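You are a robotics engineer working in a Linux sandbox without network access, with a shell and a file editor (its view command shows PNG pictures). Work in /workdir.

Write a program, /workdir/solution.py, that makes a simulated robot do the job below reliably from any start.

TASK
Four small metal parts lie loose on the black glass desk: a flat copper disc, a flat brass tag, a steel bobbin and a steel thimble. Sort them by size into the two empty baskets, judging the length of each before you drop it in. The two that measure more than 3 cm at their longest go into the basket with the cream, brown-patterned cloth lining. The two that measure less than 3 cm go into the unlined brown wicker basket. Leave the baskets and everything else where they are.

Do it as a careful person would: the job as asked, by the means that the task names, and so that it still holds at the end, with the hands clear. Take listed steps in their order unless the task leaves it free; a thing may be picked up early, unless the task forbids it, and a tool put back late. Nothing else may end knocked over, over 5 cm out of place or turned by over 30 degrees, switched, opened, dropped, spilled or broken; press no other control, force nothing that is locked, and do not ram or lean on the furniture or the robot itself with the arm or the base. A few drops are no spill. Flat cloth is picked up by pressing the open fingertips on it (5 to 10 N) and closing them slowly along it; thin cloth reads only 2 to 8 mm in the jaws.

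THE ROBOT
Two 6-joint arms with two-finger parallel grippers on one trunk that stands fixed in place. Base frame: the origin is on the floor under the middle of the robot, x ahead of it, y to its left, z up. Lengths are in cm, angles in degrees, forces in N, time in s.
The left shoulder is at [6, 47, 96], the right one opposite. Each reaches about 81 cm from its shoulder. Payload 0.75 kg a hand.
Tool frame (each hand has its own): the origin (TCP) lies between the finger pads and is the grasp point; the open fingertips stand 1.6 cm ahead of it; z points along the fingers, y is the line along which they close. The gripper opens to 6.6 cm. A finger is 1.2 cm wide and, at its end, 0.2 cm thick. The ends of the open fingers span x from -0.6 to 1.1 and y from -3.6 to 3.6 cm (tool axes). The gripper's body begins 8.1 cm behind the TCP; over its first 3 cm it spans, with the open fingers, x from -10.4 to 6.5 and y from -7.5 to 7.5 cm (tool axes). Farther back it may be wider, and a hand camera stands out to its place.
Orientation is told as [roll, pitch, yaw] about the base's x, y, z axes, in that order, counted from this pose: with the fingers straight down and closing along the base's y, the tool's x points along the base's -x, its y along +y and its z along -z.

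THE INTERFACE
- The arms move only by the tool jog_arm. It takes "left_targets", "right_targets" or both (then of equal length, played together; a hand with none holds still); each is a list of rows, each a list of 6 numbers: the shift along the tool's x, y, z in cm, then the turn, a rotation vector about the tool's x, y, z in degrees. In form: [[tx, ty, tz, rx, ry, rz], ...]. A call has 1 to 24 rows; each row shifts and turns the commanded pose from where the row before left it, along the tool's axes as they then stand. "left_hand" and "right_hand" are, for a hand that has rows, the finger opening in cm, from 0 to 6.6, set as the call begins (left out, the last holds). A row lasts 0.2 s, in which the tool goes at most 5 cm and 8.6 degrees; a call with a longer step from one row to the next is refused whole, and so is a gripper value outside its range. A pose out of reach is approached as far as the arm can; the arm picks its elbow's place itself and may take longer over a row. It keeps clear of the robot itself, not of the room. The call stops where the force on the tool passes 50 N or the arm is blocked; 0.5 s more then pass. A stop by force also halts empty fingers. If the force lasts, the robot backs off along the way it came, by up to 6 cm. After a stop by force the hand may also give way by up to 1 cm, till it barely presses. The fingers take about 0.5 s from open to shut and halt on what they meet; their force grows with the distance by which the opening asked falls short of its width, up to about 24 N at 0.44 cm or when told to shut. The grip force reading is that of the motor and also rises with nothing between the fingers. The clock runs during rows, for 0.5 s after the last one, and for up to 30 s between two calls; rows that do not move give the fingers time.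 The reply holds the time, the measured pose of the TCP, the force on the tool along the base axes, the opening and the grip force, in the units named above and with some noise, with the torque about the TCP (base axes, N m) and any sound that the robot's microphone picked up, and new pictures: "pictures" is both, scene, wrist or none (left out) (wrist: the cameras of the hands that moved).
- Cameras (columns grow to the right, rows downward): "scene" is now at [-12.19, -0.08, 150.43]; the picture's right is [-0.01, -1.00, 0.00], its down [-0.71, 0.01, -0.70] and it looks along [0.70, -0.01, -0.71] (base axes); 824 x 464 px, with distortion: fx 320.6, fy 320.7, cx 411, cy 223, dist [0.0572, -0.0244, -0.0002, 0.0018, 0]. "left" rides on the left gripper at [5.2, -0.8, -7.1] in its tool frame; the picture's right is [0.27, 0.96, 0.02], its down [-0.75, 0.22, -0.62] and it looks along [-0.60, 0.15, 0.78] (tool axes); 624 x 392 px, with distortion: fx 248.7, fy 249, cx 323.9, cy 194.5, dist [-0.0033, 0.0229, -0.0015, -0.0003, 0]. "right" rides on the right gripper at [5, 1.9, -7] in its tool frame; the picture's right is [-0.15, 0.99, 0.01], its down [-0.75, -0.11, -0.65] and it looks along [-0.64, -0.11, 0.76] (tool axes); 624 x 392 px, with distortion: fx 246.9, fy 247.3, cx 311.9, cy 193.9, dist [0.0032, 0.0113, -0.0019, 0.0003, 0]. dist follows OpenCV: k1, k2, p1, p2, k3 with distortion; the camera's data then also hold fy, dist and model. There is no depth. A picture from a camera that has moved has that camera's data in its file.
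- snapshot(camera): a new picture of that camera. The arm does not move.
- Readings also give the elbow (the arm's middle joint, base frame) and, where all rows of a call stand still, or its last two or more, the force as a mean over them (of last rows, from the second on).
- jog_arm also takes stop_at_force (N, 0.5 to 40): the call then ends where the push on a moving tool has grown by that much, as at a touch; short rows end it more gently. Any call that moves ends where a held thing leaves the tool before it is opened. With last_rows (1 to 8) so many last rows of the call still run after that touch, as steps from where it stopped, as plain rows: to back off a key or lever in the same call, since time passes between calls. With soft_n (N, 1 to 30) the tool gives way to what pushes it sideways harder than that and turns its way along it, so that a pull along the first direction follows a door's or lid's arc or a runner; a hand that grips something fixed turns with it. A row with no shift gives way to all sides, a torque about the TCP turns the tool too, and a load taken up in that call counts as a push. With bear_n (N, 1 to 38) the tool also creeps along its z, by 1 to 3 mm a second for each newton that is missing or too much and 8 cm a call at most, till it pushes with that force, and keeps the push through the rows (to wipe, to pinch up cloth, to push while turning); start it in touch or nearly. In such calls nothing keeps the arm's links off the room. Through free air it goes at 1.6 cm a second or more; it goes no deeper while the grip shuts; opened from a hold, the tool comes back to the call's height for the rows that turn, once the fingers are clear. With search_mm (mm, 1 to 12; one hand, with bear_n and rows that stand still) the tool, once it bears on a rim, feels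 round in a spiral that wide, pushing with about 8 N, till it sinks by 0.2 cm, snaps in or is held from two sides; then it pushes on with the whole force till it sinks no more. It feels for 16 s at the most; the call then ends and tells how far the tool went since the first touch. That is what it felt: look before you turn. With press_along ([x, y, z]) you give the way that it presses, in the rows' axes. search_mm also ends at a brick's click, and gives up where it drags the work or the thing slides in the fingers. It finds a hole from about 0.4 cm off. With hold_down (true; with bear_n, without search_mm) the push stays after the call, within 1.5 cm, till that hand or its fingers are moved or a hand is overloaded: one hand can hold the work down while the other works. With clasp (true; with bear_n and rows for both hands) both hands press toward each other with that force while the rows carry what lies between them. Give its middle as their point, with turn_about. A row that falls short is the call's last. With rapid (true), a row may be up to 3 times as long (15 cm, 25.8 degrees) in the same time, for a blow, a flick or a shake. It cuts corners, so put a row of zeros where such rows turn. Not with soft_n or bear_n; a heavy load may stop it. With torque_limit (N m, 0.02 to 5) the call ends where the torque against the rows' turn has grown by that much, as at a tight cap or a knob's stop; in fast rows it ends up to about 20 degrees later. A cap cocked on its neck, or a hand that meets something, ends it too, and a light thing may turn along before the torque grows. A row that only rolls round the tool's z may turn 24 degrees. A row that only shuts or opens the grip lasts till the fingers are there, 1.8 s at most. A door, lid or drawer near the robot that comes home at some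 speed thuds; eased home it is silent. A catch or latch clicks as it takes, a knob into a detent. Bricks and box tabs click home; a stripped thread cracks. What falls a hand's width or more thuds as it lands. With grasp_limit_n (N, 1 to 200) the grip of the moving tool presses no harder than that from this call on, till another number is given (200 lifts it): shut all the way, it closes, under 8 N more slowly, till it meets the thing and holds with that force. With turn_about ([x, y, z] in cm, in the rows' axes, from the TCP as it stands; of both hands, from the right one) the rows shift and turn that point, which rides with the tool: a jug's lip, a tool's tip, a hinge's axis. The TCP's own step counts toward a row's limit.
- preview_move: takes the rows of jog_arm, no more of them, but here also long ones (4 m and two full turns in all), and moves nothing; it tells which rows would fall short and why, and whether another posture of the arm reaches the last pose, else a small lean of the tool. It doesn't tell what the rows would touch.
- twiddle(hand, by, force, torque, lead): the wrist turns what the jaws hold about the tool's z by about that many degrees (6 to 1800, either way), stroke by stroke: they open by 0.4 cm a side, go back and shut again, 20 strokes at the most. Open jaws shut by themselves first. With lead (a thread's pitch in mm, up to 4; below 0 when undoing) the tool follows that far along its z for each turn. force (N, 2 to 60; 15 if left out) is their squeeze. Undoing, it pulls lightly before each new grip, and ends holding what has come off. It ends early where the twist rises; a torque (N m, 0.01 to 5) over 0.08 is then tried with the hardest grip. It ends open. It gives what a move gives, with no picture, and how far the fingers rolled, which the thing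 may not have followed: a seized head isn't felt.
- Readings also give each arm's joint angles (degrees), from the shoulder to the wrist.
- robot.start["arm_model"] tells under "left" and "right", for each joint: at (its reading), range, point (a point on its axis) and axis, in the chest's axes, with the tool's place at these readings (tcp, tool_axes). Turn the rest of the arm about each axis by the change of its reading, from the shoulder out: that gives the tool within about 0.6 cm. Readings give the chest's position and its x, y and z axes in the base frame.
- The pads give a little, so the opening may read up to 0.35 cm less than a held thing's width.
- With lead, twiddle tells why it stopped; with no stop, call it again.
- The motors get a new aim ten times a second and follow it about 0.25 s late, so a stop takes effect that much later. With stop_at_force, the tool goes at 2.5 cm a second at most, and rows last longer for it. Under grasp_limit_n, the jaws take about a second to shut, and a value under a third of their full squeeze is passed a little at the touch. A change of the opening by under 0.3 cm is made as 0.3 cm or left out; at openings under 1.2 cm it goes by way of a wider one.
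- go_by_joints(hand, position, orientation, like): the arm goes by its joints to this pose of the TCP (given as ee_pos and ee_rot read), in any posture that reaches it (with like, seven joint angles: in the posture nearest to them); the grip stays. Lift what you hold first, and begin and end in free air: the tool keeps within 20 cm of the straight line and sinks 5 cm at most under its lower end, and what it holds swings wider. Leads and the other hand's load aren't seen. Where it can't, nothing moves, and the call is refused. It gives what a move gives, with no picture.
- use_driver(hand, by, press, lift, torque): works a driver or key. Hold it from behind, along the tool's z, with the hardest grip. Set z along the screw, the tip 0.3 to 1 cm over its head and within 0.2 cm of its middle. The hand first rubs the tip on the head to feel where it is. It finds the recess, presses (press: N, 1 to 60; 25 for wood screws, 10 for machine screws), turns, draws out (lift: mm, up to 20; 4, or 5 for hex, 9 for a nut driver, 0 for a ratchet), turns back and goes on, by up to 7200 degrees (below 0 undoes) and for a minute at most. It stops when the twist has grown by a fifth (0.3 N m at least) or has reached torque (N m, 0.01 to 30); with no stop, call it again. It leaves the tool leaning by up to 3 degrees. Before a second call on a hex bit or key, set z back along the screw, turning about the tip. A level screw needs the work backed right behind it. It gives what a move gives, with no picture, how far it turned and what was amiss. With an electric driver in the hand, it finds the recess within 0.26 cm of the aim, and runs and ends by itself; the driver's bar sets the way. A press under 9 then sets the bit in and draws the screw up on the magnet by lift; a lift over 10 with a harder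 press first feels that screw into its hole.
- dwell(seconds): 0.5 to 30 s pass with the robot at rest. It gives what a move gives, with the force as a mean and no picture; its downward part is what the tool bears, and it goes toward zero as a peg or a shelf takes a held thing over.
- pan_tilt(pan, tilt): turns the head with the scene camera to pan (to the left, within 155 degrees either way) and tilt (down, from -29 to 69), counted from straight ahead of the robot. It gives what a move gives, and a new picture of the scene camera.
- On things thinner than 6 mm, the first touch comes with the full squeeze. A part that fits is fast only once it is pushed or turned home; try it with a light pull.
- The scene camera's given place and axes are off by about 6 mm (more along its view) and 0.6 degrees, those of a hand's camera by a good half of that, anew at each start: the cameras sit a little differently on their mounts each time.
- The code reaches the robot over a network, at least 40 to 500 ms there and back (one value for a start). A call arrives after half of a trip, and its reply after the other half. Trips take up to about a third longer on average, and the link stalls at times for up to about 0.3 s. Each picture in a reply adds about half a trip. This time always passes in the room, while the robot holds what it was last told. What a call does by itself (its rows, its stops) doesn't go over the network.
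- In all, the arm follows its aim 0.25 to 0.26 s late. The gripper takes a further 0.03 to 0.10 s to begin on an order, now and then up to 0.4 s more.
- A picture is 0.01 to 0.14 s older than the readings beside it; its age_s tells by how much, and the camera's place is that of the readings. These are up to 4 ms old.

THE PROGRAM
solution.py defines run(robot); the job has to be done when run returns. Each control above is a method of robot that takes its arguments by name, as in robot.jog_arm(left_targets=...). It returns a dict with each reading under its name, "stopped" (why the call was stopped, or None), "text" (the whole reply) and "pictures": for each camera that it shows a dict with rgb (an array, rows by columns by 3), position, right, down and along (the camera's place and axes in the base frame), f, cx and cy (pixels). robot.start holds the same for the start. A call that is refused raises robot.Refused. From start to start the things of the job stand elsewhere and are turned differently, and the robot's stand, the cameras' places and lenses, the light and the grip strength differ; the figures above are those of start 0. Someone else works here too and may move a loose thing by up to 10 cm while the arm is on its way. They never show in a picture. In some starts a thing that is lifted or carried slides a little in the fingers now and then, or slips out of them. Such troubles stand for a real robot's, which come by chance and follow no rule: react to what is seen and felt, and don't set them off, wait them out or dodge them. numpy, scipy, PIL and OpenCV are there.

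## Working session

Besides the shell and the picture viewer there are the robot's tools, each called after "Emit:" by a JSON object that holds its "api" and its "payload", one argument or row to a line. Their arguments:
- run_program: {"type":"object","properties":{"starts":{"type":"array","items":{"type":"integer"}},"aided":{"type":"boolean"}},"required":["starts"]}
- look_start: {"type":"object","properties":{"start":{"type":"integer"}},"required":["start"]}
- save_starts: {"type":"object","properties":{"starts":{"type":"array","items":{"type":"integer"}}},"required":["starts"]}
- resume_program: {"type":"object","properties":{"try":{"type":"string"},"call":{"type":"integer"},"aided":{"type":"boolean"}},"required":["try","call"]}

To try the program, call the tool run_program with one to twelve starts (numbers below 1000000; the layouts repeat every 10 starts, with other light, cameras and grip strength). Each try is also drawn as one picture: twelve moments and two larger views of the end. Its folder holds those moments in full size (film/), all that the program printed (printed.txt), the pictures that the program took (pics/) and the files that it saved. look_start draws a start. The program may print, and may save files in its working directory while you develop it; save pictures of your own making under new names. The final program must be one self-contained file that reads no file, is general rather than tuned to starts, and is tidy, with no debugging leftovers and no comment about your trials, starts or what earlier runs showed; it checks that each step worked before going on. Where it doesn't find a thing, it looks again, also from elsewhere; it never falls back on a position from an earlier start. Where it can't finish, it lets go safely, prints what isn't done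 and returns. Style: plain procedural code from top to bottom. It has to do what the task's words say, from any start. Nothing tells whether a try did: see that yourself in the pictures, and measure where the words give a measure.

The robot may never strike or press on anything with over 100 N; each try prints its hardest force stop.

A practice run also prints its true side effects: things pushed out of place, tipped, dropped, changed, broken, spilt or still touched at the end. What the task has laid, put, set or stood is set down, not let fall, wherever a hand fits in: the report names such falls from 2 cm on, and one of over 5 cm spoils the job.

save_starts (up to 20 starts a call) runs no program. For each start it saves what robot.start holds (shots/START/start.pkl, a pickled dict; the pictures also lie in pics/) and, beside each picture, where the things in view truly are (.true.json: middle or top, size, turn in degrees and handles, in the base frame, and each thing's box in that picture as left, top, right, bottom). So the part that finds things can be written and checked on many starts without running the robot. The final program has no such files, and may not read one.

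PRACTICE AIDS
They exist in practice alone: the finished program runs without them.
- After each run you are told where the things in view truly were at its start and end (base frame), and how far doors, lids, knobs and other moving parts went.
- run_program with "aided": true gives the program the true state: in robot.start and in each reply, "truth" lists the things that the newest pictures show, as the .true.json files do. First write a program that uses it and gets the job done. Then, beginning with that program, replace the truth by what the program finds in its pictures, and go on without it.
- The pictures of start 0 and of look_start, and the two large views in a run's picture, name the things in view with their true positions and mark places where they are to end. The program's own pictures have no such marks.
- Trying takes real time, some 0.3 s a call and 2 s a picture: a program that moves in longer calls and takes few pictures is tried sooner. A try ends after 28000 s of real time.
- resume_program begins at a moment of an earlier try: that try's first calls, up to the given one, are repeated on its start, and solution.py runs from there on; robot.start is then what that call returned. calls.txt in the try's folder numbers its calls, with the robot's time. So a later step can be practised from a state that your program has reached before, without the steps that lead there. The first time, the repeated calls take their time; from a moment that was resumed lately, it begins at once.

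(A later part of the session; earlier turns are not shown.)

```bash
cd /workdir/dev && wc -l main.py tail.py && sed -n 1,400p main.py
```

```text
 1133 main.py
   58 tail.py
 1191 total
"""Sort four small metal parts by their measured length into two baskets.

The head camera finds the baskets and suggests where parts lie. A hand camera then measures each
part from above, and the same pictures reveal the errors of that arm's joint readings. A part that
lies out of reach of the hand that serves its basket is first set down where both hands reach it.
Lengths are in cm and angles in radians. A pose is a TCP position p and a matrix R of tool axes.
"""
from types import SimpleNamespace

import cv2
import numpy as np
from scipy.optimize import differential_evolution, least_squares, minimize
from scipy.spatial.transform import Rotation

LENGTH_LIMIT = 3.0
PARTS_PER_BASKET = 2
DEAREST_GRASPS = (10, 10, 3, np.inf, 3)  # for each try at one place; over this price a part is slid clear first
ROUNDS = 28
BASKETS = {
    "lined": SimpleNamespace(half=np.array([10.6, 9.1]), height=8.6, corner=4.3, rim=1.5),
    "wicker": SimpleNamespace(half=np.array([12.1, 9.6]), height=11.6, corner=4.0, rim=1.3),
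}
USUAL_DESK_HEIGHT = 78.0  # a first guess, refined by the hand cameras and by touch
TRAVEL_HEIGHT = 19.0  # of the TCP over the desk, clear of both baskets
UNSEEN = -1000.0  # the pixel place of a point that a lens cannot see

DEGREE = np.pi / 180
UP = np.array([0.0, 0.0, 1.0])
FINGERS_DOWN = np.diag([-1.0, 1.0, -1.0])
SHOULDERS = {"left": np.array([6.0, 47.0, 96.0]), "right": np.array([6.0, -47.0, 96.0])}
UPPER_ARM, FOREARM, WRIST_TO_TCP = 30.6, 30.0, 20.0
PLANNED_REACH, FULL_REACH = 59.0, 60.1  # from the shoulder to the wrist
PLANNED_ROLL, FULL_ROLL = 157 * DEGREE, 170 * DEGREE
MOST_LEAN = 50 * DEGREE

# Usual errors: of the joint readings from the shoulder out, and of the head camera's place and axes.
JOINT_ERRORS = np.array([1, 1, 1.5, 3, 3, 3]) * DEGREE
USUAL_ERRORS = {"left": JOINT_ERRORS, "right": JOINT_ERRORS, "head": np.r_[0.5, 0.5, 0.9, [0.6 * DEGREE] * 3]}

# The hand in tool axes. FINGER: z, least x, greatest x, thickness. HAND_BOXES: x, y and z ranges.
FINGER = np.array([[-6.5, -2.2, 2.7, 2.8], [-5.0, -2.1, 2.6, 2.3], [-3.6, -2.0, 1.9, 1.8],
                   [-2.3, -1.55, 1.6, 1.5], [-1.0, -1.1, 1.35, 1.1], [0.3, -0.6, 1.07, 0.7],
                   [1.6, -0.1, 0.79, 0.25]])
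TIP = np.array([0.35, 0.0, 1.6])
FINGER_EDGES = np.array([[[0.79, 3.27, 1.6], [-0.1, 3.27, 1.6]],
                         [[-0.1, 3.27, 1.6], [-1.82, 3.76, -3.0]],
                         [[0.79, 3.43, 1.6], [1.56, 3.72, -2.0]]])
HAND_BOXES = np.array([[[-3.2, 2.2], [-7.5, 7.5], [-10.8, -8.1]],
                       [[3.5, 6.6], [-2.8, 2.8], [-10.0, -7.2]],
                       [[-10.8, -3.0], [-2.7, 2.7], [-14.5, -10.4]],
                       [[-3.6, 3.2], [-3.0, 3.0], [-23.0, -11.0]]])


class StepFailed(Exception):
    """A step did not work; the desk has to be looked at again."""


# ---------------------------------------------------------------- geometry

def length(v):
    return np.linalg.norm(v, axis=-1)


def unit(v):
    return v / length(v)[..., None]


def excess(value, limit):
    return np.maximum(value - limit, 0)


def turn2(angle):
    return np.array([[np.cos(angle), np.sin(angle)], [-np.sin(angle), np.cos(angle)]])


def compass(count):
    """Level directions, evenly spread."""
    return turn2(np.arange(count) * 2 * np.pi / count)[0].T


def forearm(hand, p, z):
    """The forearm's direction and the wrist's distance from the shoulder, for fingers along z."""
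    wrist = p - WRIST_TO_TCP * z - SHOULDERS[hand]
    d = length(wrist)[..., None]
    fold = np.arccos(np.clip((d * d + FOREARM ** 2 - UPPER_ARM ** 2) / (2 * d * FOREARM), -1, 1))
    slope = np.arcsin(wrist[..., 2:] / d) - fold
    return unit(wrist * [1, 1, 0]) * np.cos(slope) + UP * np.sin(slope), d[..., 0]


def wrist_roll(hand, p, R):
    hinge = np.cross(forearm(hand, p, R[..., 2])[0], R[..., 2])
    return np.arctan2((hinge * R[..., 0]).sum(-1), (hinge * R[..., 1]).sum(-1))


def rolled_axes(hand, p, z, roll):
    hinge = unit(np.cross(forearm(hand, p, z)[0], z))
    y = hinge * np.cos(roll) + np.cross(z, hinge) * np.sin(roll)
    return np.stack([np.cross(y, z), y, z], -1)


def leaning_axes(yaw, pitch, tilt):
    """Tool axes; pitch leans the hand about its closing line, tilt takes that line out of level."""
    angles = np.stack(np.broadcast_arrays(yaw, tilt, pitch), -1)
    return Rotation.from_euler("ZXY", angles).as_matrix() @ FINGERS_DOWN


def within_reach(hand, p, z, reach=PLANNED_REACH):
    """The place p, drawn level towards the shoulder as far as the arm's length demands."""
    wrist = p - WRIST_TO_TCP * z - SHOULDERS[hand]
    excess = length(wrist[..., :2]) - np.sqrt(reach ** 2 - wrist[..., 2] ** 2)
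    return p - unit(wrist * [1, 1, 0]) * np.maximum(excess, 0)[..., None]


def corrected(hand, p, R, errors):
    """Where a pose that is read as p, R truly is, if the joints are off by these angles."""
    z = R[..., 2]
    wrist, along = p - WRIST_TO_TCP * z, forearm(hand, p, z)[0]
    side = unit(np.cross(UP, along))
    joints = [(UP, SHOULDERS[hand]), (side, SHOULDERS[hand]), (side, wrist - FOREARM * along),
              (along, wrist), (unit(np.cross(along, z)), wrist), (z, wrist)]
    turn = sum(error * axis for error, (axis, _) in zip(errors, joints))
    shift = sum(error * np.cross(axis, p - pivot) for error, (axis, pivot) in zip(errors, joints))
    return p + shift, Rotation.from_rotvec(turn).as_matrix() @ R


def fingertips(opening):
    return np.array([(x, side * opening / 2, FINGER[-1, 0]) for x in FINGER[-1, 1:3] for side in (-1, 1)])


def tip_drop(R, opening):
    """How far the lowest corner of the fingertips lies under the TCP."""
    return -(R[..., 2, :] @ fingertips(opening).T).min(-1)


def lowest_middle(R, points, depth):
    """From the TCP to the middle of those points of the hand that lie within a depth of the lowest."""
    heights = R[..., 2, :] @ points.T
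    weights = excess(depth, heights - heights.min(-1, keepdims=True))
    return np.einsum("...ij,...j->...i", R, weights @ points / weights.sum(-1, keepdims=True))


def hand_points(opening):
    """Points along the edges of the fingers and of the hand's body, in tool axes."""
    points = [(x, side * (opening / 2 + thickness), z)
              for z, *ends, thickness in FINGER for x in ends for side in (-1, 0, 1)]
    for box in HAND_BOXES:
        ticks = [np.linspace(low, high, int((high - low) / 2) + 2) for low, high in box]
        grid = np.stack(np.meshgrid(*ticks), -1).reshape(-1, 3)
        points.extend(grid[(grid[..., None] == box).sum((1, 2)) >= 2])
    return np.array(points)


def rim_distance(basket, xy):
    """Level distance from the outer edge of a basket's rim, negative inside it."""
    shape = BASKETS[basket.kind]
    q = np.abs((xy - basket.xy) @ turn2(basket.yaw).T) - (shape.half - shape.corner) * basket.size
    return corner_distance(q[..., 0], q[..., 1]) - shape.corner * basket.size


def corner_distance(u, v):
    """Signed distance from the quadrant where both u and v are negative."""
    return np.hypot(np.maximum(u, 0), np.maximum(v, 0)) + np.minimum(np.maximum(u, v), 0)


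def rim_height(job, basket):
    return job.desk + BASKETS[basket.kind].height * basket.size


def clearance(job, points, others=()):
    """The least gap between a set of points and the baskets' walls or the other parts."""
    xy, z = points[..., :2], points[..., 2]
    gaps = [corner_distance(length(xy - other.xy) - other.length / 2, z - job.desk - 2 * other.middle)
            for other in others]
    for basket in job.baskets.values():
        outside, over = rim_distance(basket, xy), z - rim_height(job, basket)
        inside = -outside - BASKETS[basket.kind].rim + 0.17 * np.minimum(over, 0)
        gaps.append(corner_distance(np.maximum(outside, inside), over))
    return np.min(gaps, axis=(0, -1))


# ---------------------------------------------------------------- moving

def read_pose(reply, hand):
    turn = Rotation.from_euler("xyz", reply[hand + "_ee_rot"], degrees=True)
    return np.array(reply[hand + "_ee_pos"], float), turn.as_matrix() @ FINGERS_DOWN


def true_pose(job, hand):
    return corrected(hand, *read_pose(job.reply, hand), job.errors[hand])


def opening_of(job, hand):
    return job.reply[hand + "_gripper_width"]


def jog(job, hand, rows, **options):
    try:
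        job.reply = job.robot.jog_arm(**{hand + "_targets": np.array(rows).tolist()}, **options)
    except job.robot.Refused as refusal:
        raise StepFailed(str(refusal)) from refusal
    if job.reply["stopped"] or "out of reach" in job.reply["text"]:
        job.aims[hand] = read_pose(job.reply, hand)
        raise StepFailed(job.reply["stopped"] or "the arm fell short of a pose")


def command(job, hand, goal, axes, step=3.0, pictures="none"):
    """Take the commanded pose straight to a goal, rolling the wrist the way its range allows."""
    start, start_axes = job.aims[hand]
    rolls = np.array([wrist_roll(hand, start, start_axes), wrist_roll(hand, goal, axes)])
    if abs(np.unwrap(rolls)[1]) < 2 * np.pi - FULL_ROLL:
        rolls = np.unwrap(rolls)
    rolls[1] = np.clip(rolls[1], -FULL_ROLL, FULL_ROLL)
    count = int(length(goal - start) / step) + 1
    while True:
        rows, poses = [], [job.aims[hand]]
        for t in np.arange(1, count + 1) / count:
            p, R = poses[-1]
            z = unit(start_axes[:, 2] * (1 - t) + axes[:, 2] * t)
            q = within_reach(hand, start * (1 - t) + goal * t, z, FULL_REACH)
            Q = rolled_axes(hand, q, z, rolls[0] * (1 - t) + rolls[1] * t)
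            rows.append(np.r_[R.T @ (q - p), Rotation.from_matrix(R.T @ Q).as_rotvec(degrees=True)])
            poses.append((q, Q))
        if length(np.array(rows)[:, 3:]).max() < 8.3 or count > 200:
            break
        count += 1 + count // 8
    for first in range(0, count, 23):
        last = min(first + 23, count)
        jog(job, hand, rows[first:last] + [np.zeros(6)], pictures=pictures if last == count else "none")
        job.aims[hand] = poses[last]


def go(job, hand, p, R, **options):
    """Move to a true pose, give or take the joints' friction."""
    p = within_reach(hand, p, R[:, 2])
    command(job, hand, *corrected(hand, p, R, -job.errors[hand]), **options)


def steer(job, hand, p, R, **options):
    """Move by what is missing to a true pose, which makes up for the joints' friction."""
    p = within_reach(hand, p, R[:, 2], FULL_REACH - 0.5)
    (now, axes), (aim, aim_axes) = true_pose(job, hand), job.aims[hand]
    command(job, hand, aim + p - now, aim_axes @ axes.T @ R, step=1.5, **options)


def set_opening(job, hand, opening):
    jog(job, hand, np.zeros((3, 6)), **{hand + "_hand": float(np.clip(opening, 0, 6.6))})
    return opening_of(job, hand)


def on_desk(job, xy):
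    return np.r_[xy, job.desk]


def travelling(job, p):
    return np.r_[p[:2], job.desk + TRAVEL_HEIGHT]


def rise(job, hand, height=TRAVEL_HEIGHT):
    """Go straight up until the TCP is this high over the desk."""
    p, R = true_pose(job, hand)
    missing = job.desk + height - p[2]
    if missing > 2.5:
        go(job, hand, p + UP * missing / 2, R, step=1.2)
        go(job, hand, p + UP * missing, R, step=2.0)


def park(job, hand):
    """Raise the hand and put it beside its shoulder, out of the head camera's way."""
    p = SHOULDERS[hand] + [17, 17 * np.sign(SHOULDERS[hand][1]), 19]
    if length(job.aims[hand][0] - p) > 2:
        rise(job, hand)
        command(job, hand, p, rolled_axes(hand, p, -UP, 0.0), step=4.5)


def touch_down(job, hand, p, R, slow_from=1.2):
    """Lower the hand to the pose p, R and on in short steps until it stalls; tell how high over p."""
    steer(job, hand, p + UP * (slow_from + 1.6), R)
    steer(job, hand, p + UP * slow_from, R)
    stalls = 0
    while True:
        before, axes = true_pose(job, hand)
        sideways = 0.6 * (p - before)[:2] * (before[2] - p[2] > 0.4 and not stalls)
        steer(job, hand, before + np.r_[sideways, -0.3], axes)
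        z = true_pose(job, hand)[0][2]
        stalls = stalls + 1 if before[2] - z < 0.1 else 0
        if stalls >= (1 if z - p[2] < 0.25 else 2):
            return z - p[2]
        if z < p[2] - 2.0 or job.aims[hand][0][2] < p[2] - 5.0:
            raise StepFailed("the fingers did not meet the desk")


# ---------------------------------------------------------------- pictures

def view_of(picture):
    return SimpleNamespace(
        rgb=np.asarray(picture["rgb"], np.float32), position=np.array(picture["position"], float),
        axes=np.array([picture["right"], picture["down"], picture["along"]], float).T,
        focus=np.array([picture["f"], picture.get("fy", picture["f"])]),
        centre=np.array([picture["cx"], picture["cy"]]), distortion=picture.get("dist", [0] * 5))


def head_camera(position, axes, errors):
    return position + axes @ errors[:3], axes @ Rotation.from_rotvec(errors[3:]).as_matrix()


def head_view(job, reply):
    """A head picture, placed by the present estimate of that camera's errors."""
    view = view_of(reply["pictures"]["scene"])
    view.reading = view.position, view.axes
    view.position, view.axes = head_camera(*view.reading, job.errors["head"])
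    return view


def hand_view(job, hand, reply):
    """A hand picture, placed by the present estimate of the camera's mount and the joint errors."""
    view = view_of(reply["pictures"][hand])
    view.hand, view.opening, view.reading = hand, reply[hand + "_gripper_width"], read_pose(reply, hand)
    p, view.tool = corrected(hand, *view.reading, job.errors[hand])
    view.position = p + view.tool @ job.mounts[hand]
    view.axes = view.tool @ view.reading[1].T @ view.axes
    return view


def at_height(origin, ray, z):
    """Where a ray passes the height z."""
    return origin[..., :2] + ray[..., :2] * (z - origin[..., 2:]) / ray[..., 2:]


def project(view, points):
    c = (points - view.position) @ view.axes
    depth = np.maximum(c[..., 2], 0.5 * length(c))
    x, y = c[..., 0] / depth, c[..., 1] / depth
    k1, k2, p1, p2, k3 = view.distortion
    r = x * x + y * y
    gain = 1 + r * (k1 + r * (k2 + r * k3))
    bent = np.stack([x * gain + 2 * p1 * x * y + p2 * (r + 2 * x * x),
                     y * gain + 2 * p2 * x * y + p1 * (r + 2 * y * y)], -1)
    return np.where((c[..., 2] < depth)[..., None], UNSEEN, view.centre + view.focus * bent)


def sample(image, pixels):
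    flat = pixels.reshape(-1, pixels.shape[-2], 2).astype(np.float32)
    return cv2.remap(image, flat, None, cv2.INTER_LINEAR).reshape(pixels.shape[:-1] + image.shape[2:])


def blurred(image, sigma):
    return cv2.GaussianBlur(image, (0, 0), sigma)


def level_grid(low, high, z, per_cm):
    x, y = np.meshgrid(np.arange(low[0], high[0], 1 / per_cm), np.arange(low[1], high[1], 1 / per_cm))
    return np.dstack([x, y, np.full_like(x, z)])


def shifted(image, by):
    return sample(image, level_grid((0, 0), image.shape[1::-1], 0, 1)[..., :2] + by)


def maximise(score, start, steps):
    simplex = np.vstack([start, start + np.diag(steps)])
    best = minimize(lambda x: -score(x), start, method="Nelder-Mead",
                    options=dict(initial_simplex=simplex, xatol=0.003, fatol=0.001))
    return best.x, -best.fun


def edge_directions(rgb, sigma):
    """For each pixel, the direction of the edge there as a vector of twice its angle."""
    image = blurred(np.sqrt(rgb + 4), sigma) * sigma / 8
    gx, gy = cv2.Sobel(image, -1, 1, 0), cv2.Sobel(image, -1, 0, 1)
    peak = cv2.dilate((gx * gx + gy * gy).sum(-1), np.ones((int(4 * sigma + 1),) * 2, np.uint8)) + 0.01
    return np.dstack([(gy * gy - gx * gx).sum(-1) / peak, -2 * (gx * gy).sum(-1) / peak])


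def fit_camera_mount(job, hand):
    """Place a hand's camera in tool axes by where all its pictures so far show the open fingers' edges."""
    p, R = read_pose(job.reply, hand)
    view = view_of(job.reply["pictures"][hand])
    view.position, view.axes = R.T @ (view.position - p), R.T @ view.axes
    job.finger_pictures[hand] += np.array([edge_directions(view.rgb, sigma) for sigma in (2.5, 1.2)])
    coarse, fine = job.finger_pictures[hand]
    edges = np.vstack([FINGER_EDGES, FINGER_EDGES * [1, -1, 1]])
    points = np.linspace(edges[:, 0], edges[:, 1], 12)
    dx, dy = unit(project(view, points[2:]) - project(view, points[:-2])).reshape(-1, 2).T
    wanted, points = np.c_[dx * dx - dy * dy, 2 * dx * dy], points[1:-1].reshape(-1, 3)

    def agreement(shift, image=fine):
        return (sample(image, project(view, points - shift[..., None, :])) * wanted).sum(-1).mean(-1)

    shifts = np.mgrid[-0.9:0.91:0.1, -0.9:0.91:0.1, -1.8:1.81:0.2].reshape(3, -1).T @ view.axes.T
    shift, _ = maximise(agreement, shifts[agreement(shifts, coarse).argmax()], [0.08] * 3)
    job.mounts[hand] = view.position + shift


def look(job, hand, p, R):
    """Take a picture from a pose, with the fingers open."""
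    go(job, hand, p, R, pictures="wrist")
    fit_camera_mount(job, hand)
    return job.reply
```

```bash
cd /workdir/dev && sed -n 400,800p main.py
```

```text
def in_sight(job, view, points):
    """Which points lie in a hand camera's picture and not behind its fingers."""
    pixels = project(view, points)
    seen = ((pixels > 2) & (pixels < np.array(view.rgb.shape[1::-1]) - 3)).all(-1)
    rays, camera = (points - view.position) @ view.tool, job.mounts[view.hand]
    for z in np.arange(1.7, -6.5, -0.2):
        least, greatest, thickness = (np.interp(z, FINGER[:, 0], column) for column in FINGER.T[1:])
        at = camera + rays * (z - camera[2]) / np.maximum(rays[..., 2:], 0.01)
        depth = np.abs(at[..., 1]) - view.opening / 2
        seen &= ((at[..., 0] < least - 0.1) | (at[..., 0] > greatest + 0.1)
                 | (depth < -0.1) | (depth > thickness + 0.1))
    return seen


def basket_gap(job, view, points):
    """How closely the lines of sight to points on the desk pass a basket; negative behind one."""
    gaps = []
    for basket in job.baskets.values():
        at_rim = (rim_height(job, basket) - job.desk) / (view.position[2] - job.desk)
        for share in np.linspace(0, 1, 5):
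            passing = points + (view.position - points) * at_rim * share
            gaps.append(rim_distance(basket, passing[..., :2]) + 2.0 * (1 - share))
    return np.min(gaps, axis=0)


# ---------------------------------------------------------------- finding the baskets

def rim_line(kind, yaw, size, count):
    """Points along the middle of a rim, about the basket's centre, and their outward normals."""
    shape = BASKETS[kind]
    angles = (np.arange(count) + 0.5) * 2 * np.pi / count
    around = np.c_[np.cos(angles), np.sin(angles)]
    around = around / np.abs(around).max(1, keepdims=True) * shape.half
    core = np.clip(around, shape.corner - shape.half, shape.half - shape.corner)
    normals = unit(around - core)
    return size * (core + normals * (shape.corner - shape.rim / 2)) @ turn2(yaw), normals @ turn2(yaw)


def has_colour_of(kind, rgb):
    red, green, blue = np.moveaxis(rgb, -1, 0)
    if kind == "lined":
        return (red > 90) & (red > green - 15) & (green > blue - 15) & (blue > 0.22 * red)
    return (red > 1.25 * green) & (red > 1.8 * blue) & (blue < 60)


def rim_likeness(inner, top, outer, facing):
    """A rim is brighter than the wall under it, which shows outside where the wall faces the camera."""
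    inner, outer = np.sqrt(top) - np.sqrt(inner), np.sqrt(top) - np.sqrt(outer)
    far = 0.7 * np.tanh(inner.mean(-1)) + 0.3 * np.tanh(np.abs(outer).mean(-1))
    near = 0.7 * np.tanh(outer.mean(-1)) + 0.3 * np.tanh(inner.mean(-1))
    return far + (near - far) * np.clip(0.5 + 2 * facing, 0, 1)


def rim_quality(job, view, basket):
    line, normals = rim_line(basket.kind, basket.yaw, basket.size, 120)
    across = basket.xy + line + normals * np.array([-1.3, 0, 1.3])[:, None, None]
    pixels = project(view, np.dstack([across, np.full((3, 120), rim_height(job, basket) - 0.3)]))
    facing = (unit(view.position[:2] - across[1]) * normals).sum(-1)
    return rim_likeness(*sample(view.rgb, pixels), facing).mean()


def find_basket(job, view, kind):
    """The best match for a basket's rim and colour in a head picture, anywhere near the arms."""
    grid = level_grid((20, -105), (105, 105), job.desk + BASKETS[kind].height, 2)
    plan = sample(blurred(view.rgb, 0.7), project(view, grid))
    coloured = np.minimum(cv2.blur(has_colour_of(kind, plan).astype(np.float32), (27, 27)) / 0.8, 1)
    to_camera = unit(view.position[:2] - grid[..., :2] + 1e-6)
    likeness = [np.pad(rim_likeness(shifted(plan, -3 * n), plan, shifted(plan, 3 * n), to_camera @ n), 40)
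                for n in compass(16)]
    rows, columns = coloured.shape
    guesses = []
    for size in (0.92, 0.96, 1.0, 1.04, 1.08):
        for yaw in np.arange(0, 180, 4) * DEGREE:
            line, normals = rim_line(kind, yaw, size, 60)
            headings = np.round(np.arctan2(normals[:, 1], normals[:, 0]) * 8 / np.pi).astype(int) % 16
            votes = coloured * sum(likeness[k][j:j + rows, i:i + columns]
                                   for k, (i, j) in zip(headings, np.round(2 * line + 40).astype(int)))
            guesses.append((votes.max(), *grid.reshape(-1, 3)[votes.argmax(), :2], yaw, size))

    def basket_at(x, quality=0.0):
        return SimpleNamespace(kind=kind, xy=x[:2], yaw=x[2], size=x[3], quality=quality)

    fits = [maximise(lambda x: rim_quality(job, view, basket_at(x)), np.array(guess[1:]), [0.3, 0.3, 0.03, 0.02])
            for guess in sorted(guesses)[-4:]]
    return basket_at(*max(fits, key=lambda fit: fit[1]))


def texture(rgb):
    """A picture's fine pattern, freed of brightness and contrast."""
    shade = np.log(blurred(rgb.mean(-1), 0.8) + 15)
    shade -= blurred(shade, 3)
    return shade / np.sqrt(blurred(shade ** 2, 3) + 0.001)


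def basket_top(job, basket):
    return np.r_[basket.xy, rim_height(job, basket)]


def locate_baskets(job):
    """Find both baskets with the head camera, turning the head if need be, and note how they look."""
    pan, tilt = job.robot.start["head pan, tilt"]
    for aside, lower in ((0, 0), (0, 10), (25, 0), (-25, 0), (55, 0), (-55, 0)):
        job.overview = job.robot.pan_tilt(pan=pan + aside, tilt=min(tilt + lower, 69))
        view = head_view(job, job.overview)
        found = {kind: find_basket(job, view, kind) for kind in BASKETS}
        apart = length(found["lined"].xy - found["wicker"].xy) > 16
        if apart and min(basket.quality for basket in found.values()) > 0.65:
            break
    else:
        raise StepFailed("the two baskets were not found")
    grid = level_grid((-16, -16), (16, 16), 0, 2)
    for basket in found.values():
        basket.ray = (basket_top(job, basket) - view.position) @ view.axes
        basket.patch = grid[rim_distance(basket, basket.xy + grid[..., :2]) < 0.5]
        basket.pattern = sample(texture(view.rgb), project(view, basket_top(job, basket) + basket.patch))
    job.baskets = found


def arm_shadow(view, reply):
    """The pixels of a head picture that the robot's own arms cover."""
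    shadow = np.zeros(view.rgb.shape[:2], np.float32)
    joint = 4.5 * unit(np.delete(np.mgrid[-1:2, -1:2, -1:2].reshape(3, -1).T, 13, axis=0))
    for hand, shoulder in SHOULDERS.items():
        p, R = read_pose(reply, hand)
        elbow, wrist = joint + reply[hand + "_elbow"], joint + p - WRIST_TO_TCP * R[:, 2]
        for link in (np.r_[joint + shoulder, elbow], np.r_[elbow, wrist], p + hand_points(6.6) @ R.T):
            pixels = project(view, link).astype(np.int32)
            if (pixels > UNSEEN).any():
                cv2.fillConvexPoly(shadow, cv2.convexHull(pixels[pixels[:, 0] > UNSEEN]), 1)
    return shadow


def follow_baskets(job):
    """Find the baskets' patterns in the last reply's head picture; break off if one has been moved."""
    view = head_view(job, job.reply)
    free = 1 - arm_shadow(view, job.reply)
    image = np.dstack([texture(view.rgb) * free, free])
    shifts = level_grid((-12, -12), (12, 12), 0, 2.5).reshape(-1, 3)
    for basket in job.baskets.values():
        tops = basket_top(job, basket) + shifts
        seen = sample(image, project(view, tops[:, None] + basket.patch))
        match = seen[..., 0] @ basket.pattern / ((seen[..., 1] + 0.1) @ basket.pattern ** 2)
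        if match.max() > max(0.5, match[length(shifts) < 1].max() + 0.1):
            basket.xy, basket.ray = tops[match.argmax(), :2], (tops[match.argmax()] - view.position) @ view.axes
            raise StepFailed(f"the {basket.kind} basket has been moved")


# ---------------------------------------------------------------- finding and measuring the parts

def survey_desk(job):
    """From the head picture: specks that may be parts, boldest first, and a grid of places on the glass."""
    view = head_view(job, job.overview)
    grid = level_grid((24, -105), (85, 105), job.desk + 0.4, 4)
    xy, pixels = grid[..., :2], project(view, grid)
    middle = np.mean([basket.xy for basket in job.baskets.values()], axis=0)
    near = (length(xy - middle) < 55) & (np.min([length(xy - s[:2]) for s in SHOULDERS.values()], axis=0) < 80)
    shown = (sample(np.ones(view.rgb.shape[:2], np.float32), pixels) > 0.9) & (basket_gap(job, view, grid) > 0.3)
    plan = blurred(sample(view.rgb, pixels), 1.6)
    ground = cv2.medianBlur(plan.round().astype(np.uint8), 33).astype(np.float32)
    glass = shown & (np.ptp(ground, axis=-1) < 28 + 0.2 * ground.max(-1))
    shade = np.log(plan + 15)
    contrast = length(shade - np.log(ground + 15))
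    all_round = np.sort([length(shade - shifted(shade, 13.6 * n)) for n in compass(16)], axis=0)[1]
    clarity = blurred(np.minimum(all_round, contrast) * shown * np.where(glass, 1, 0.3), 1.6)
    peaks = near & (clarity > 0.28) & (clarity == cv2.dilate(clarity, np.ones((17, 17), np.uint8)))
    order = np.argsort(-blurred(clarity, 6)[peaks])
    margins = cv2.distanceTransform(np.pad(glass, 1).astype(np.uint8), cv2.DIST_L2, 5)[1:-1, 1:-1] / 4
    places = (glass & near)[::6, ::6]
    return SimpleNamespace(specks=xy[peaks][order], clear_specks=xy[peaks][order][clarity[peaks][order] > 0.5],
                           middle=middle, places=xy[::6, ::6][places], margins=margins[::6, ::6][places])


def convex_blobs(image, per_cm):
    """Contours of bright convex patches of a small part's area, each with a rank for its boldness."""
    shade = np.log(blurred(image, 1.0) + 10)
    for level in np.arange(3.3, 5.55, 0.06):
        for contour in cv2.findContours((shade > level).astype(np.uint8), cv2.RETR_LIST, cv2.CHAIN_APPROX_NONE)[0]:
            area = -cv2.contourArea(contour, oriented=True)
            if 1.4 < area / per_cm ** 2 < 24 and area > 0.85 * cv2.contourArea(cv2.convexHull(contour)):
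                edge = contour[:, 0]
                outward = unit(edge - edge.mean(0) + 1e-6) * 0.15 * per_cm
                contrast = np.percentile(sample(shade, edge - outward) - sample(shade, edge + outward), 25)
                if contrast > 0.18 and 2 < edge.min() and edge.max() < len(image) - 4:
                    yield contrast * area ** 0.75, edge


def outlines(job, view, centre, half):
    """Shapes near a place on the desk that a hand picture shows whole: bright, or brass or copper red."""
    per_cm, z = 16, job.desk + 0.6
    grid = level_grid(centre - half, centre + half, z, per_cm)
    plan = sample(view.rgb, project(view, grid))
    blobs = list(convex_blobs(plan.max(-1), per_cm))
    redness = excess(plan[..., 0], 1.5 * plan[..., 2])
    blobs += [(rank / 4, edge) for rank, edge in convex_blobs(redness + 15, per_cm)]
    shapes = []
    for _, edge in sorted(blobs, key=lambda blob: -blob[0]):
        border = grid[edge[:, 1], edge[:, 0]]
        xy, sides, angle = cv2.minAreaRect(border[:, :2].astype(np.float32))
        if min(sides) > 1.2 and max(sides) < 7.5 and all(length(shape.xy - xy) > 1.6 for shape in shapes):
            shapes.append(SimpleNamespace(
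                xy=np.array(xy), length=max(sides), width=min(sides), border=border,
                yaw=(angle + 90 * (sides[1] > sides[0])) * DEGREE, middle=0.25 if max(sides) > LENGTH_LIMIT else 1.1,
                reading=view.reading, ray=(np.r_[xy, z] - view.position) @ view.tool))
    return [shape for shape in shapes
            if in_sight(job, view, shape.border).all() and basket_gap(job, view, shape.border).mean() > -0.5]


def head_sighting(job, part):
    """The head camera's reading and its ray to the best match for a measured part, or None."""
    view = head_view(job, job.overview)
    grid = level_grid(part.xy - 8.5, part.xy + 8.51, job.desk + part.middle, 8)
    plan = np.sqrt(sample(view.rgb, project(view, grid)) + 10)
    q = np.abs(level_grid((-5, -5), (5.01, 5.01), 0, 8)[..., :2] @ turn2(part.yaw).T)
    distance = corner_distance(q[..., 0] - (part.length - part.width) / 2, q[..., 1]) - part.width / 2
    body, window = np.clip(0.5 - distance / 0.6, 0, 1), 1.0 * (distance < 1.2)
    body = (body - body.sum() / window.sum()) * window

    def filtered(image, kernel):
        return cv2.filter2D(image, -1, kernel)[40:-40, 40:-40]

    spread = (filtered(plan ** 2, window) - filtered(plan, window) ** 2 / window.sum()).sum(-1)
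    match = (filtered(plan, body) ** 2).sum(-1) / (body ** 2).sum() / (spread + 0.5 * window.sum())
    best = grid[40:-40, 40:-40].reshape(-1, 3)[match.argmax()]
    if match.max() < 0.45 or np.abs(best[:2] - part.xy).max() > 3.4:
        return None
    return view.reading, (best - view.position) @ view.axes


def sighted_places(job, part, errors, desk):
    """Where each hand picture of a part puts it, and how far off that may be."""
    p, R = (np.array(column) for column in zip(*[shape.reading for shape in part.shapes]))
    p, R = corrected(part.hand, p, R, errors[part.hand])
    cameras = p + R @ job.mounts[part.hand]
    rays = np.einsum("nij,nj->ni", R, [shape.ray for shape in part.shapes])
    doubts = np.hypot(0.004 * (cameras[:, 2] - desk), 0.4 * part.middle * length(rays[:, :2]) / rays[:, 2])
    return at_height(cameras, rays, desk + part.middle), doubts


def calibrate(job):
    """Fit the robot's errors and the desk's height to all sightings and touches, and place things anew."""
    def unpack(x):
        errors = {name: usual * share for (name, usual), share in zip(USUAL_ERRORS.items(), x[1:].reshape(3, 6))}
        return errors, USUAL_DESK_HEIGHT + x[0]

    def misfits(x):
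        errors, desk = unpack(x)
        terms, middles = [x], []
        for part in job.parts:
            weight = 1.0 if part is job.parts[-1] else 0.5
            places, doubts = sighted_places(job, part, errors, desk)
            middles.append(np.average(places, 0, doubts ** -2))
            terms.append((weight * (places - middles[-1]) / doubts[:, None]).ravel())
            p, R = part.shapes[-1].reading
            terms.append(weight * (corrected(part.hand, p, R, errors[part.hand])[0] - p) / 0.6)
            if part.same_as_last:
                terms.append((middles[-1] - middles[-2]) / 0.2)
            if part.from_head:
                position, axes = head_camera(*part.from_head[0], errors["head"])
                seen_at = at_height(position, axes @ part.from_head[1], desk + part.middle)
                terms.append((seen_at - middles[-1]) / (0.7 * part.middle))
        for hand, reading, opening in job.touches:
            p, R = corrected(hand, *reading, errors[hand])
            terms.append([(p[2] - tip_drop(R, opening) - desk) / 0.12])
        return np.concatenate(terms)

    job.errors, job.desk = unpack(least_squares(misfits, np.zeros(19), loss="soft_l1", f_scale=2.0, ftol=1e-4).x)
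    for part in job.parts:
        places, doubts = sighted_places(job, part, job.errors, job.desk)
        part.xy = np.average(places, 0, doubts ** -2 * 2.0 ** np.arange(len(places)))
    view = head_view(job, job.overview)
    for basket in job.baskets.values():
        basket.xy = at_height(view.position, view.axes @ basket.ray, rim_height(job, basket))


def lies_on_desk(job, part):
    """Whether the lines of sight to a shape cross at the height of a part, not under or over it."""
    lifts = np.arange(-3, 5, 0.1)
    spreads = [sighted_places(job, part, job.errors, job.desk + lift)[0].var(0).sum() for lift in lifts]
    return (-2.0 if part.from_head else -1.25) < lifts[np.argmin(spreads)] < 2.0


def sight(job, part, tolerance):
    """Look for a part in the hand picture of the last reply, and note the sighting."""
    view = hand_view(job, part.hand, job.reply)
    for shape in sorted(outlines(job, view, part.xy, 7.0), key=lambda shape: length(shape.xy - part.xy)):
        if length(shape.xy - part.xy) < tolerance and abs(shape.width - part.width) < 0.9:
            part.shapes.append(shape)
            return True
    return False


def take_size(part, shapes):
    """Give a part the size of the median one of its sightings, and choose its basket by that length."""
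    shape = sorted(shapes, key=lambda shape: shape.length)[(len(shapes) - 1) // 2]
    part.length, part.width, part.yaw, part.middle = shape.length, shape.width, shape.yaw, shape.middle
    part.basket = "lined" if part.length > LENGTH_LIMIT else "wicker"


def setbacks_at(job, xy):
    return sum(length(xy - place) < 2.0 for place in job.setbacks)


def measure(job, hand, shape):
    """See a shape from both sides and from close above. A true part keeps its place; a reflection does not."""
    part = SimpleNamespace(hand=hand, xy=shape.xy, width=shape.width, shapes=[shape])
    p, R = plan_look(job, hand, shape.xy)
    ahead, aside = unit(R.T[:2] * [1, 1, 0])
    high, replies = travelling(job, p), []
    for place, tolerance in ((high - 4 * ahead + 3.5 * aside, 1.6), (high - 3.5 * aside, 1.6), (p, 2.2)):
        if place is p:
            go(job, hand, high, R, pictures="scene")
            follow_baskets(job)
        replies.append(look(job, hand, place, R))
        sight(job, part, tolerance)
        if len(part.shapes) < len(replies):
            return None
    take_size(part, part.shapes)
    part.from_head = head_sighting(job, part)
    part.same_as_last = any(last.hand != hand and length(last.xy - part.xy) < 3.5 for last in job.untouched)
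    job.parts.append(part)
    calibrate(job)
    if not lies_on_desk(job, part):
        job.parts.pop()
        calibrate(job)
        return None
    job.untouched = [part]
    seen = [shape for reply in replies for shape in outlines(job, hand_view(job, hand, reply), part.xy, 11.0)]
    part.others = [shape for shape in seen if length(shape.xy - part.xy) > 1.5
                   and sum(length(shape.xy - other.xy) < 0.8 for other in seen) > 1]
    take_size(part, [shape for shape in seen if length(shape.xy - part.xy) < 0.5] or part.shapes)
    return part


def inspect(job, hand, xy):
    """Look down on a place with one hand; give the part that lies nearest to it, or None."""
    park(job, "left" if hand == "right" else "right")
    rise(job, hand)
    p, R = plan_look(job, hand, xy)
    shapes = outlines(job, hand_view(job, hand, look(job, hand, travelling(job, p), R)), xy, 13.0)
    shapes = [shape for shape in shapes if setbacks_at(job, shape.xy) < len(DEAREST_GRASPS)]
    for shape in sorted(shapes, key=lambda shape: length(shape.xy - xy))[:2]:
        rise(job, hand)
        part = measure(job, hand, shape)
        if part:
            return part
    return None


def find_part(job):
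    """The next part on the desk. All of the glass is searched as long as one is unaccounted for."""
    locate_baskets(job)
    survey = job.survey = survey_desk(job)
    places = [(xy, 0.0) for xy in job.leads]
    places += [(xy, 2.5) for xy in sorted(survey.clear_specks[:5], key=lambda xy: setbacks_at(job, xy))]
    if min(job.put.values()) < PARTS_PER_BASKET:
        places += [(xy, 4.0) for xy in survey.specks[:10]]
        places += [(xy, 8.0) for xy in sorted(survey.places, key=lambda xy: length(xy - survey.middle))]
    job.leads = []
    for xy, spacing in places:
        if all(length(xy - empty) >= spacing for empty in job.empty_places):
            part = inspect(job, min(SHOULDERS, key=lambda hand: length(xy - SHOULDERS[hand][:2])), xy)
            if part:
                return part
            job.empty_places.append(xy)
    return None


# ---------------------------------------------------------------- choosing poses

def cheapest(cost, bounds):
    best = differential_evolution(lambda x: cost(*x), bounds, popsize=40, maxiter=12 * len(bounds), seed=0,
                                  tol=0, atol=0.02, polish=False, vectorized=True, updating="deferred")
    return best.x, best.fun


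def strain(job, hand, p, R):
    """A cost for poses near the limits of the arm, or far round from where its wrist now is."""
    along, distance = forearm(hand, p, R[..., 2])
    bend, roll = np.arccos((along * R[..., 2]).sum(-1)) / DEGREE, wrist_roll(hand, p, R)
    return (30 * excess(distance, PLANNED_REACH) + 0.1 * excess(distance, PLANNED_REACH - 3)
            + excess(np.abs(roll), PLANNED_ROLL) / DEGREE + excess(bend, 116) + excess(25, bend)
            + np.abs(roll - wrist_roll(hand, *job.aims[hand])) / 16)


def room(job, hand, p, R, points, others=()):
    """The least gap round the hand at a pose and on the way straight down to it."""
    offsets = points @ np.swapaxes(R, -1, -2)
    gaps = [clearance(job, within_reach(hand, p + UP * lift, R[..., 2])[..., None, :] + offsets, others)
            for lift in (0, 8)]
    body = p[..., None, :] + offsets[..., points[:, 2] < -6, :]
    gaps.append((body[..., 2] - job.desk).min(-1))
    gaps.append((body[..., 0] - SHOULDERS[hand][0]).min(-1) - 10)
    return np.min(gaps, axis=0)


def awkwardness(job, hand, p, R, points, part):
    """A cost for working on a part at a pose: for strain, for lack of room and for a slanting view."""
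    gap = room(job, hand, p, R, points, part.others)
    sight_line = unit(UP * 4 + R @ (job.mounts[hand] - TIP))
    return (strain(job, hand, p, R) + 1.5 * excess(3.0, gap) ** 2 + 10 * excess(1.3, gap)
```

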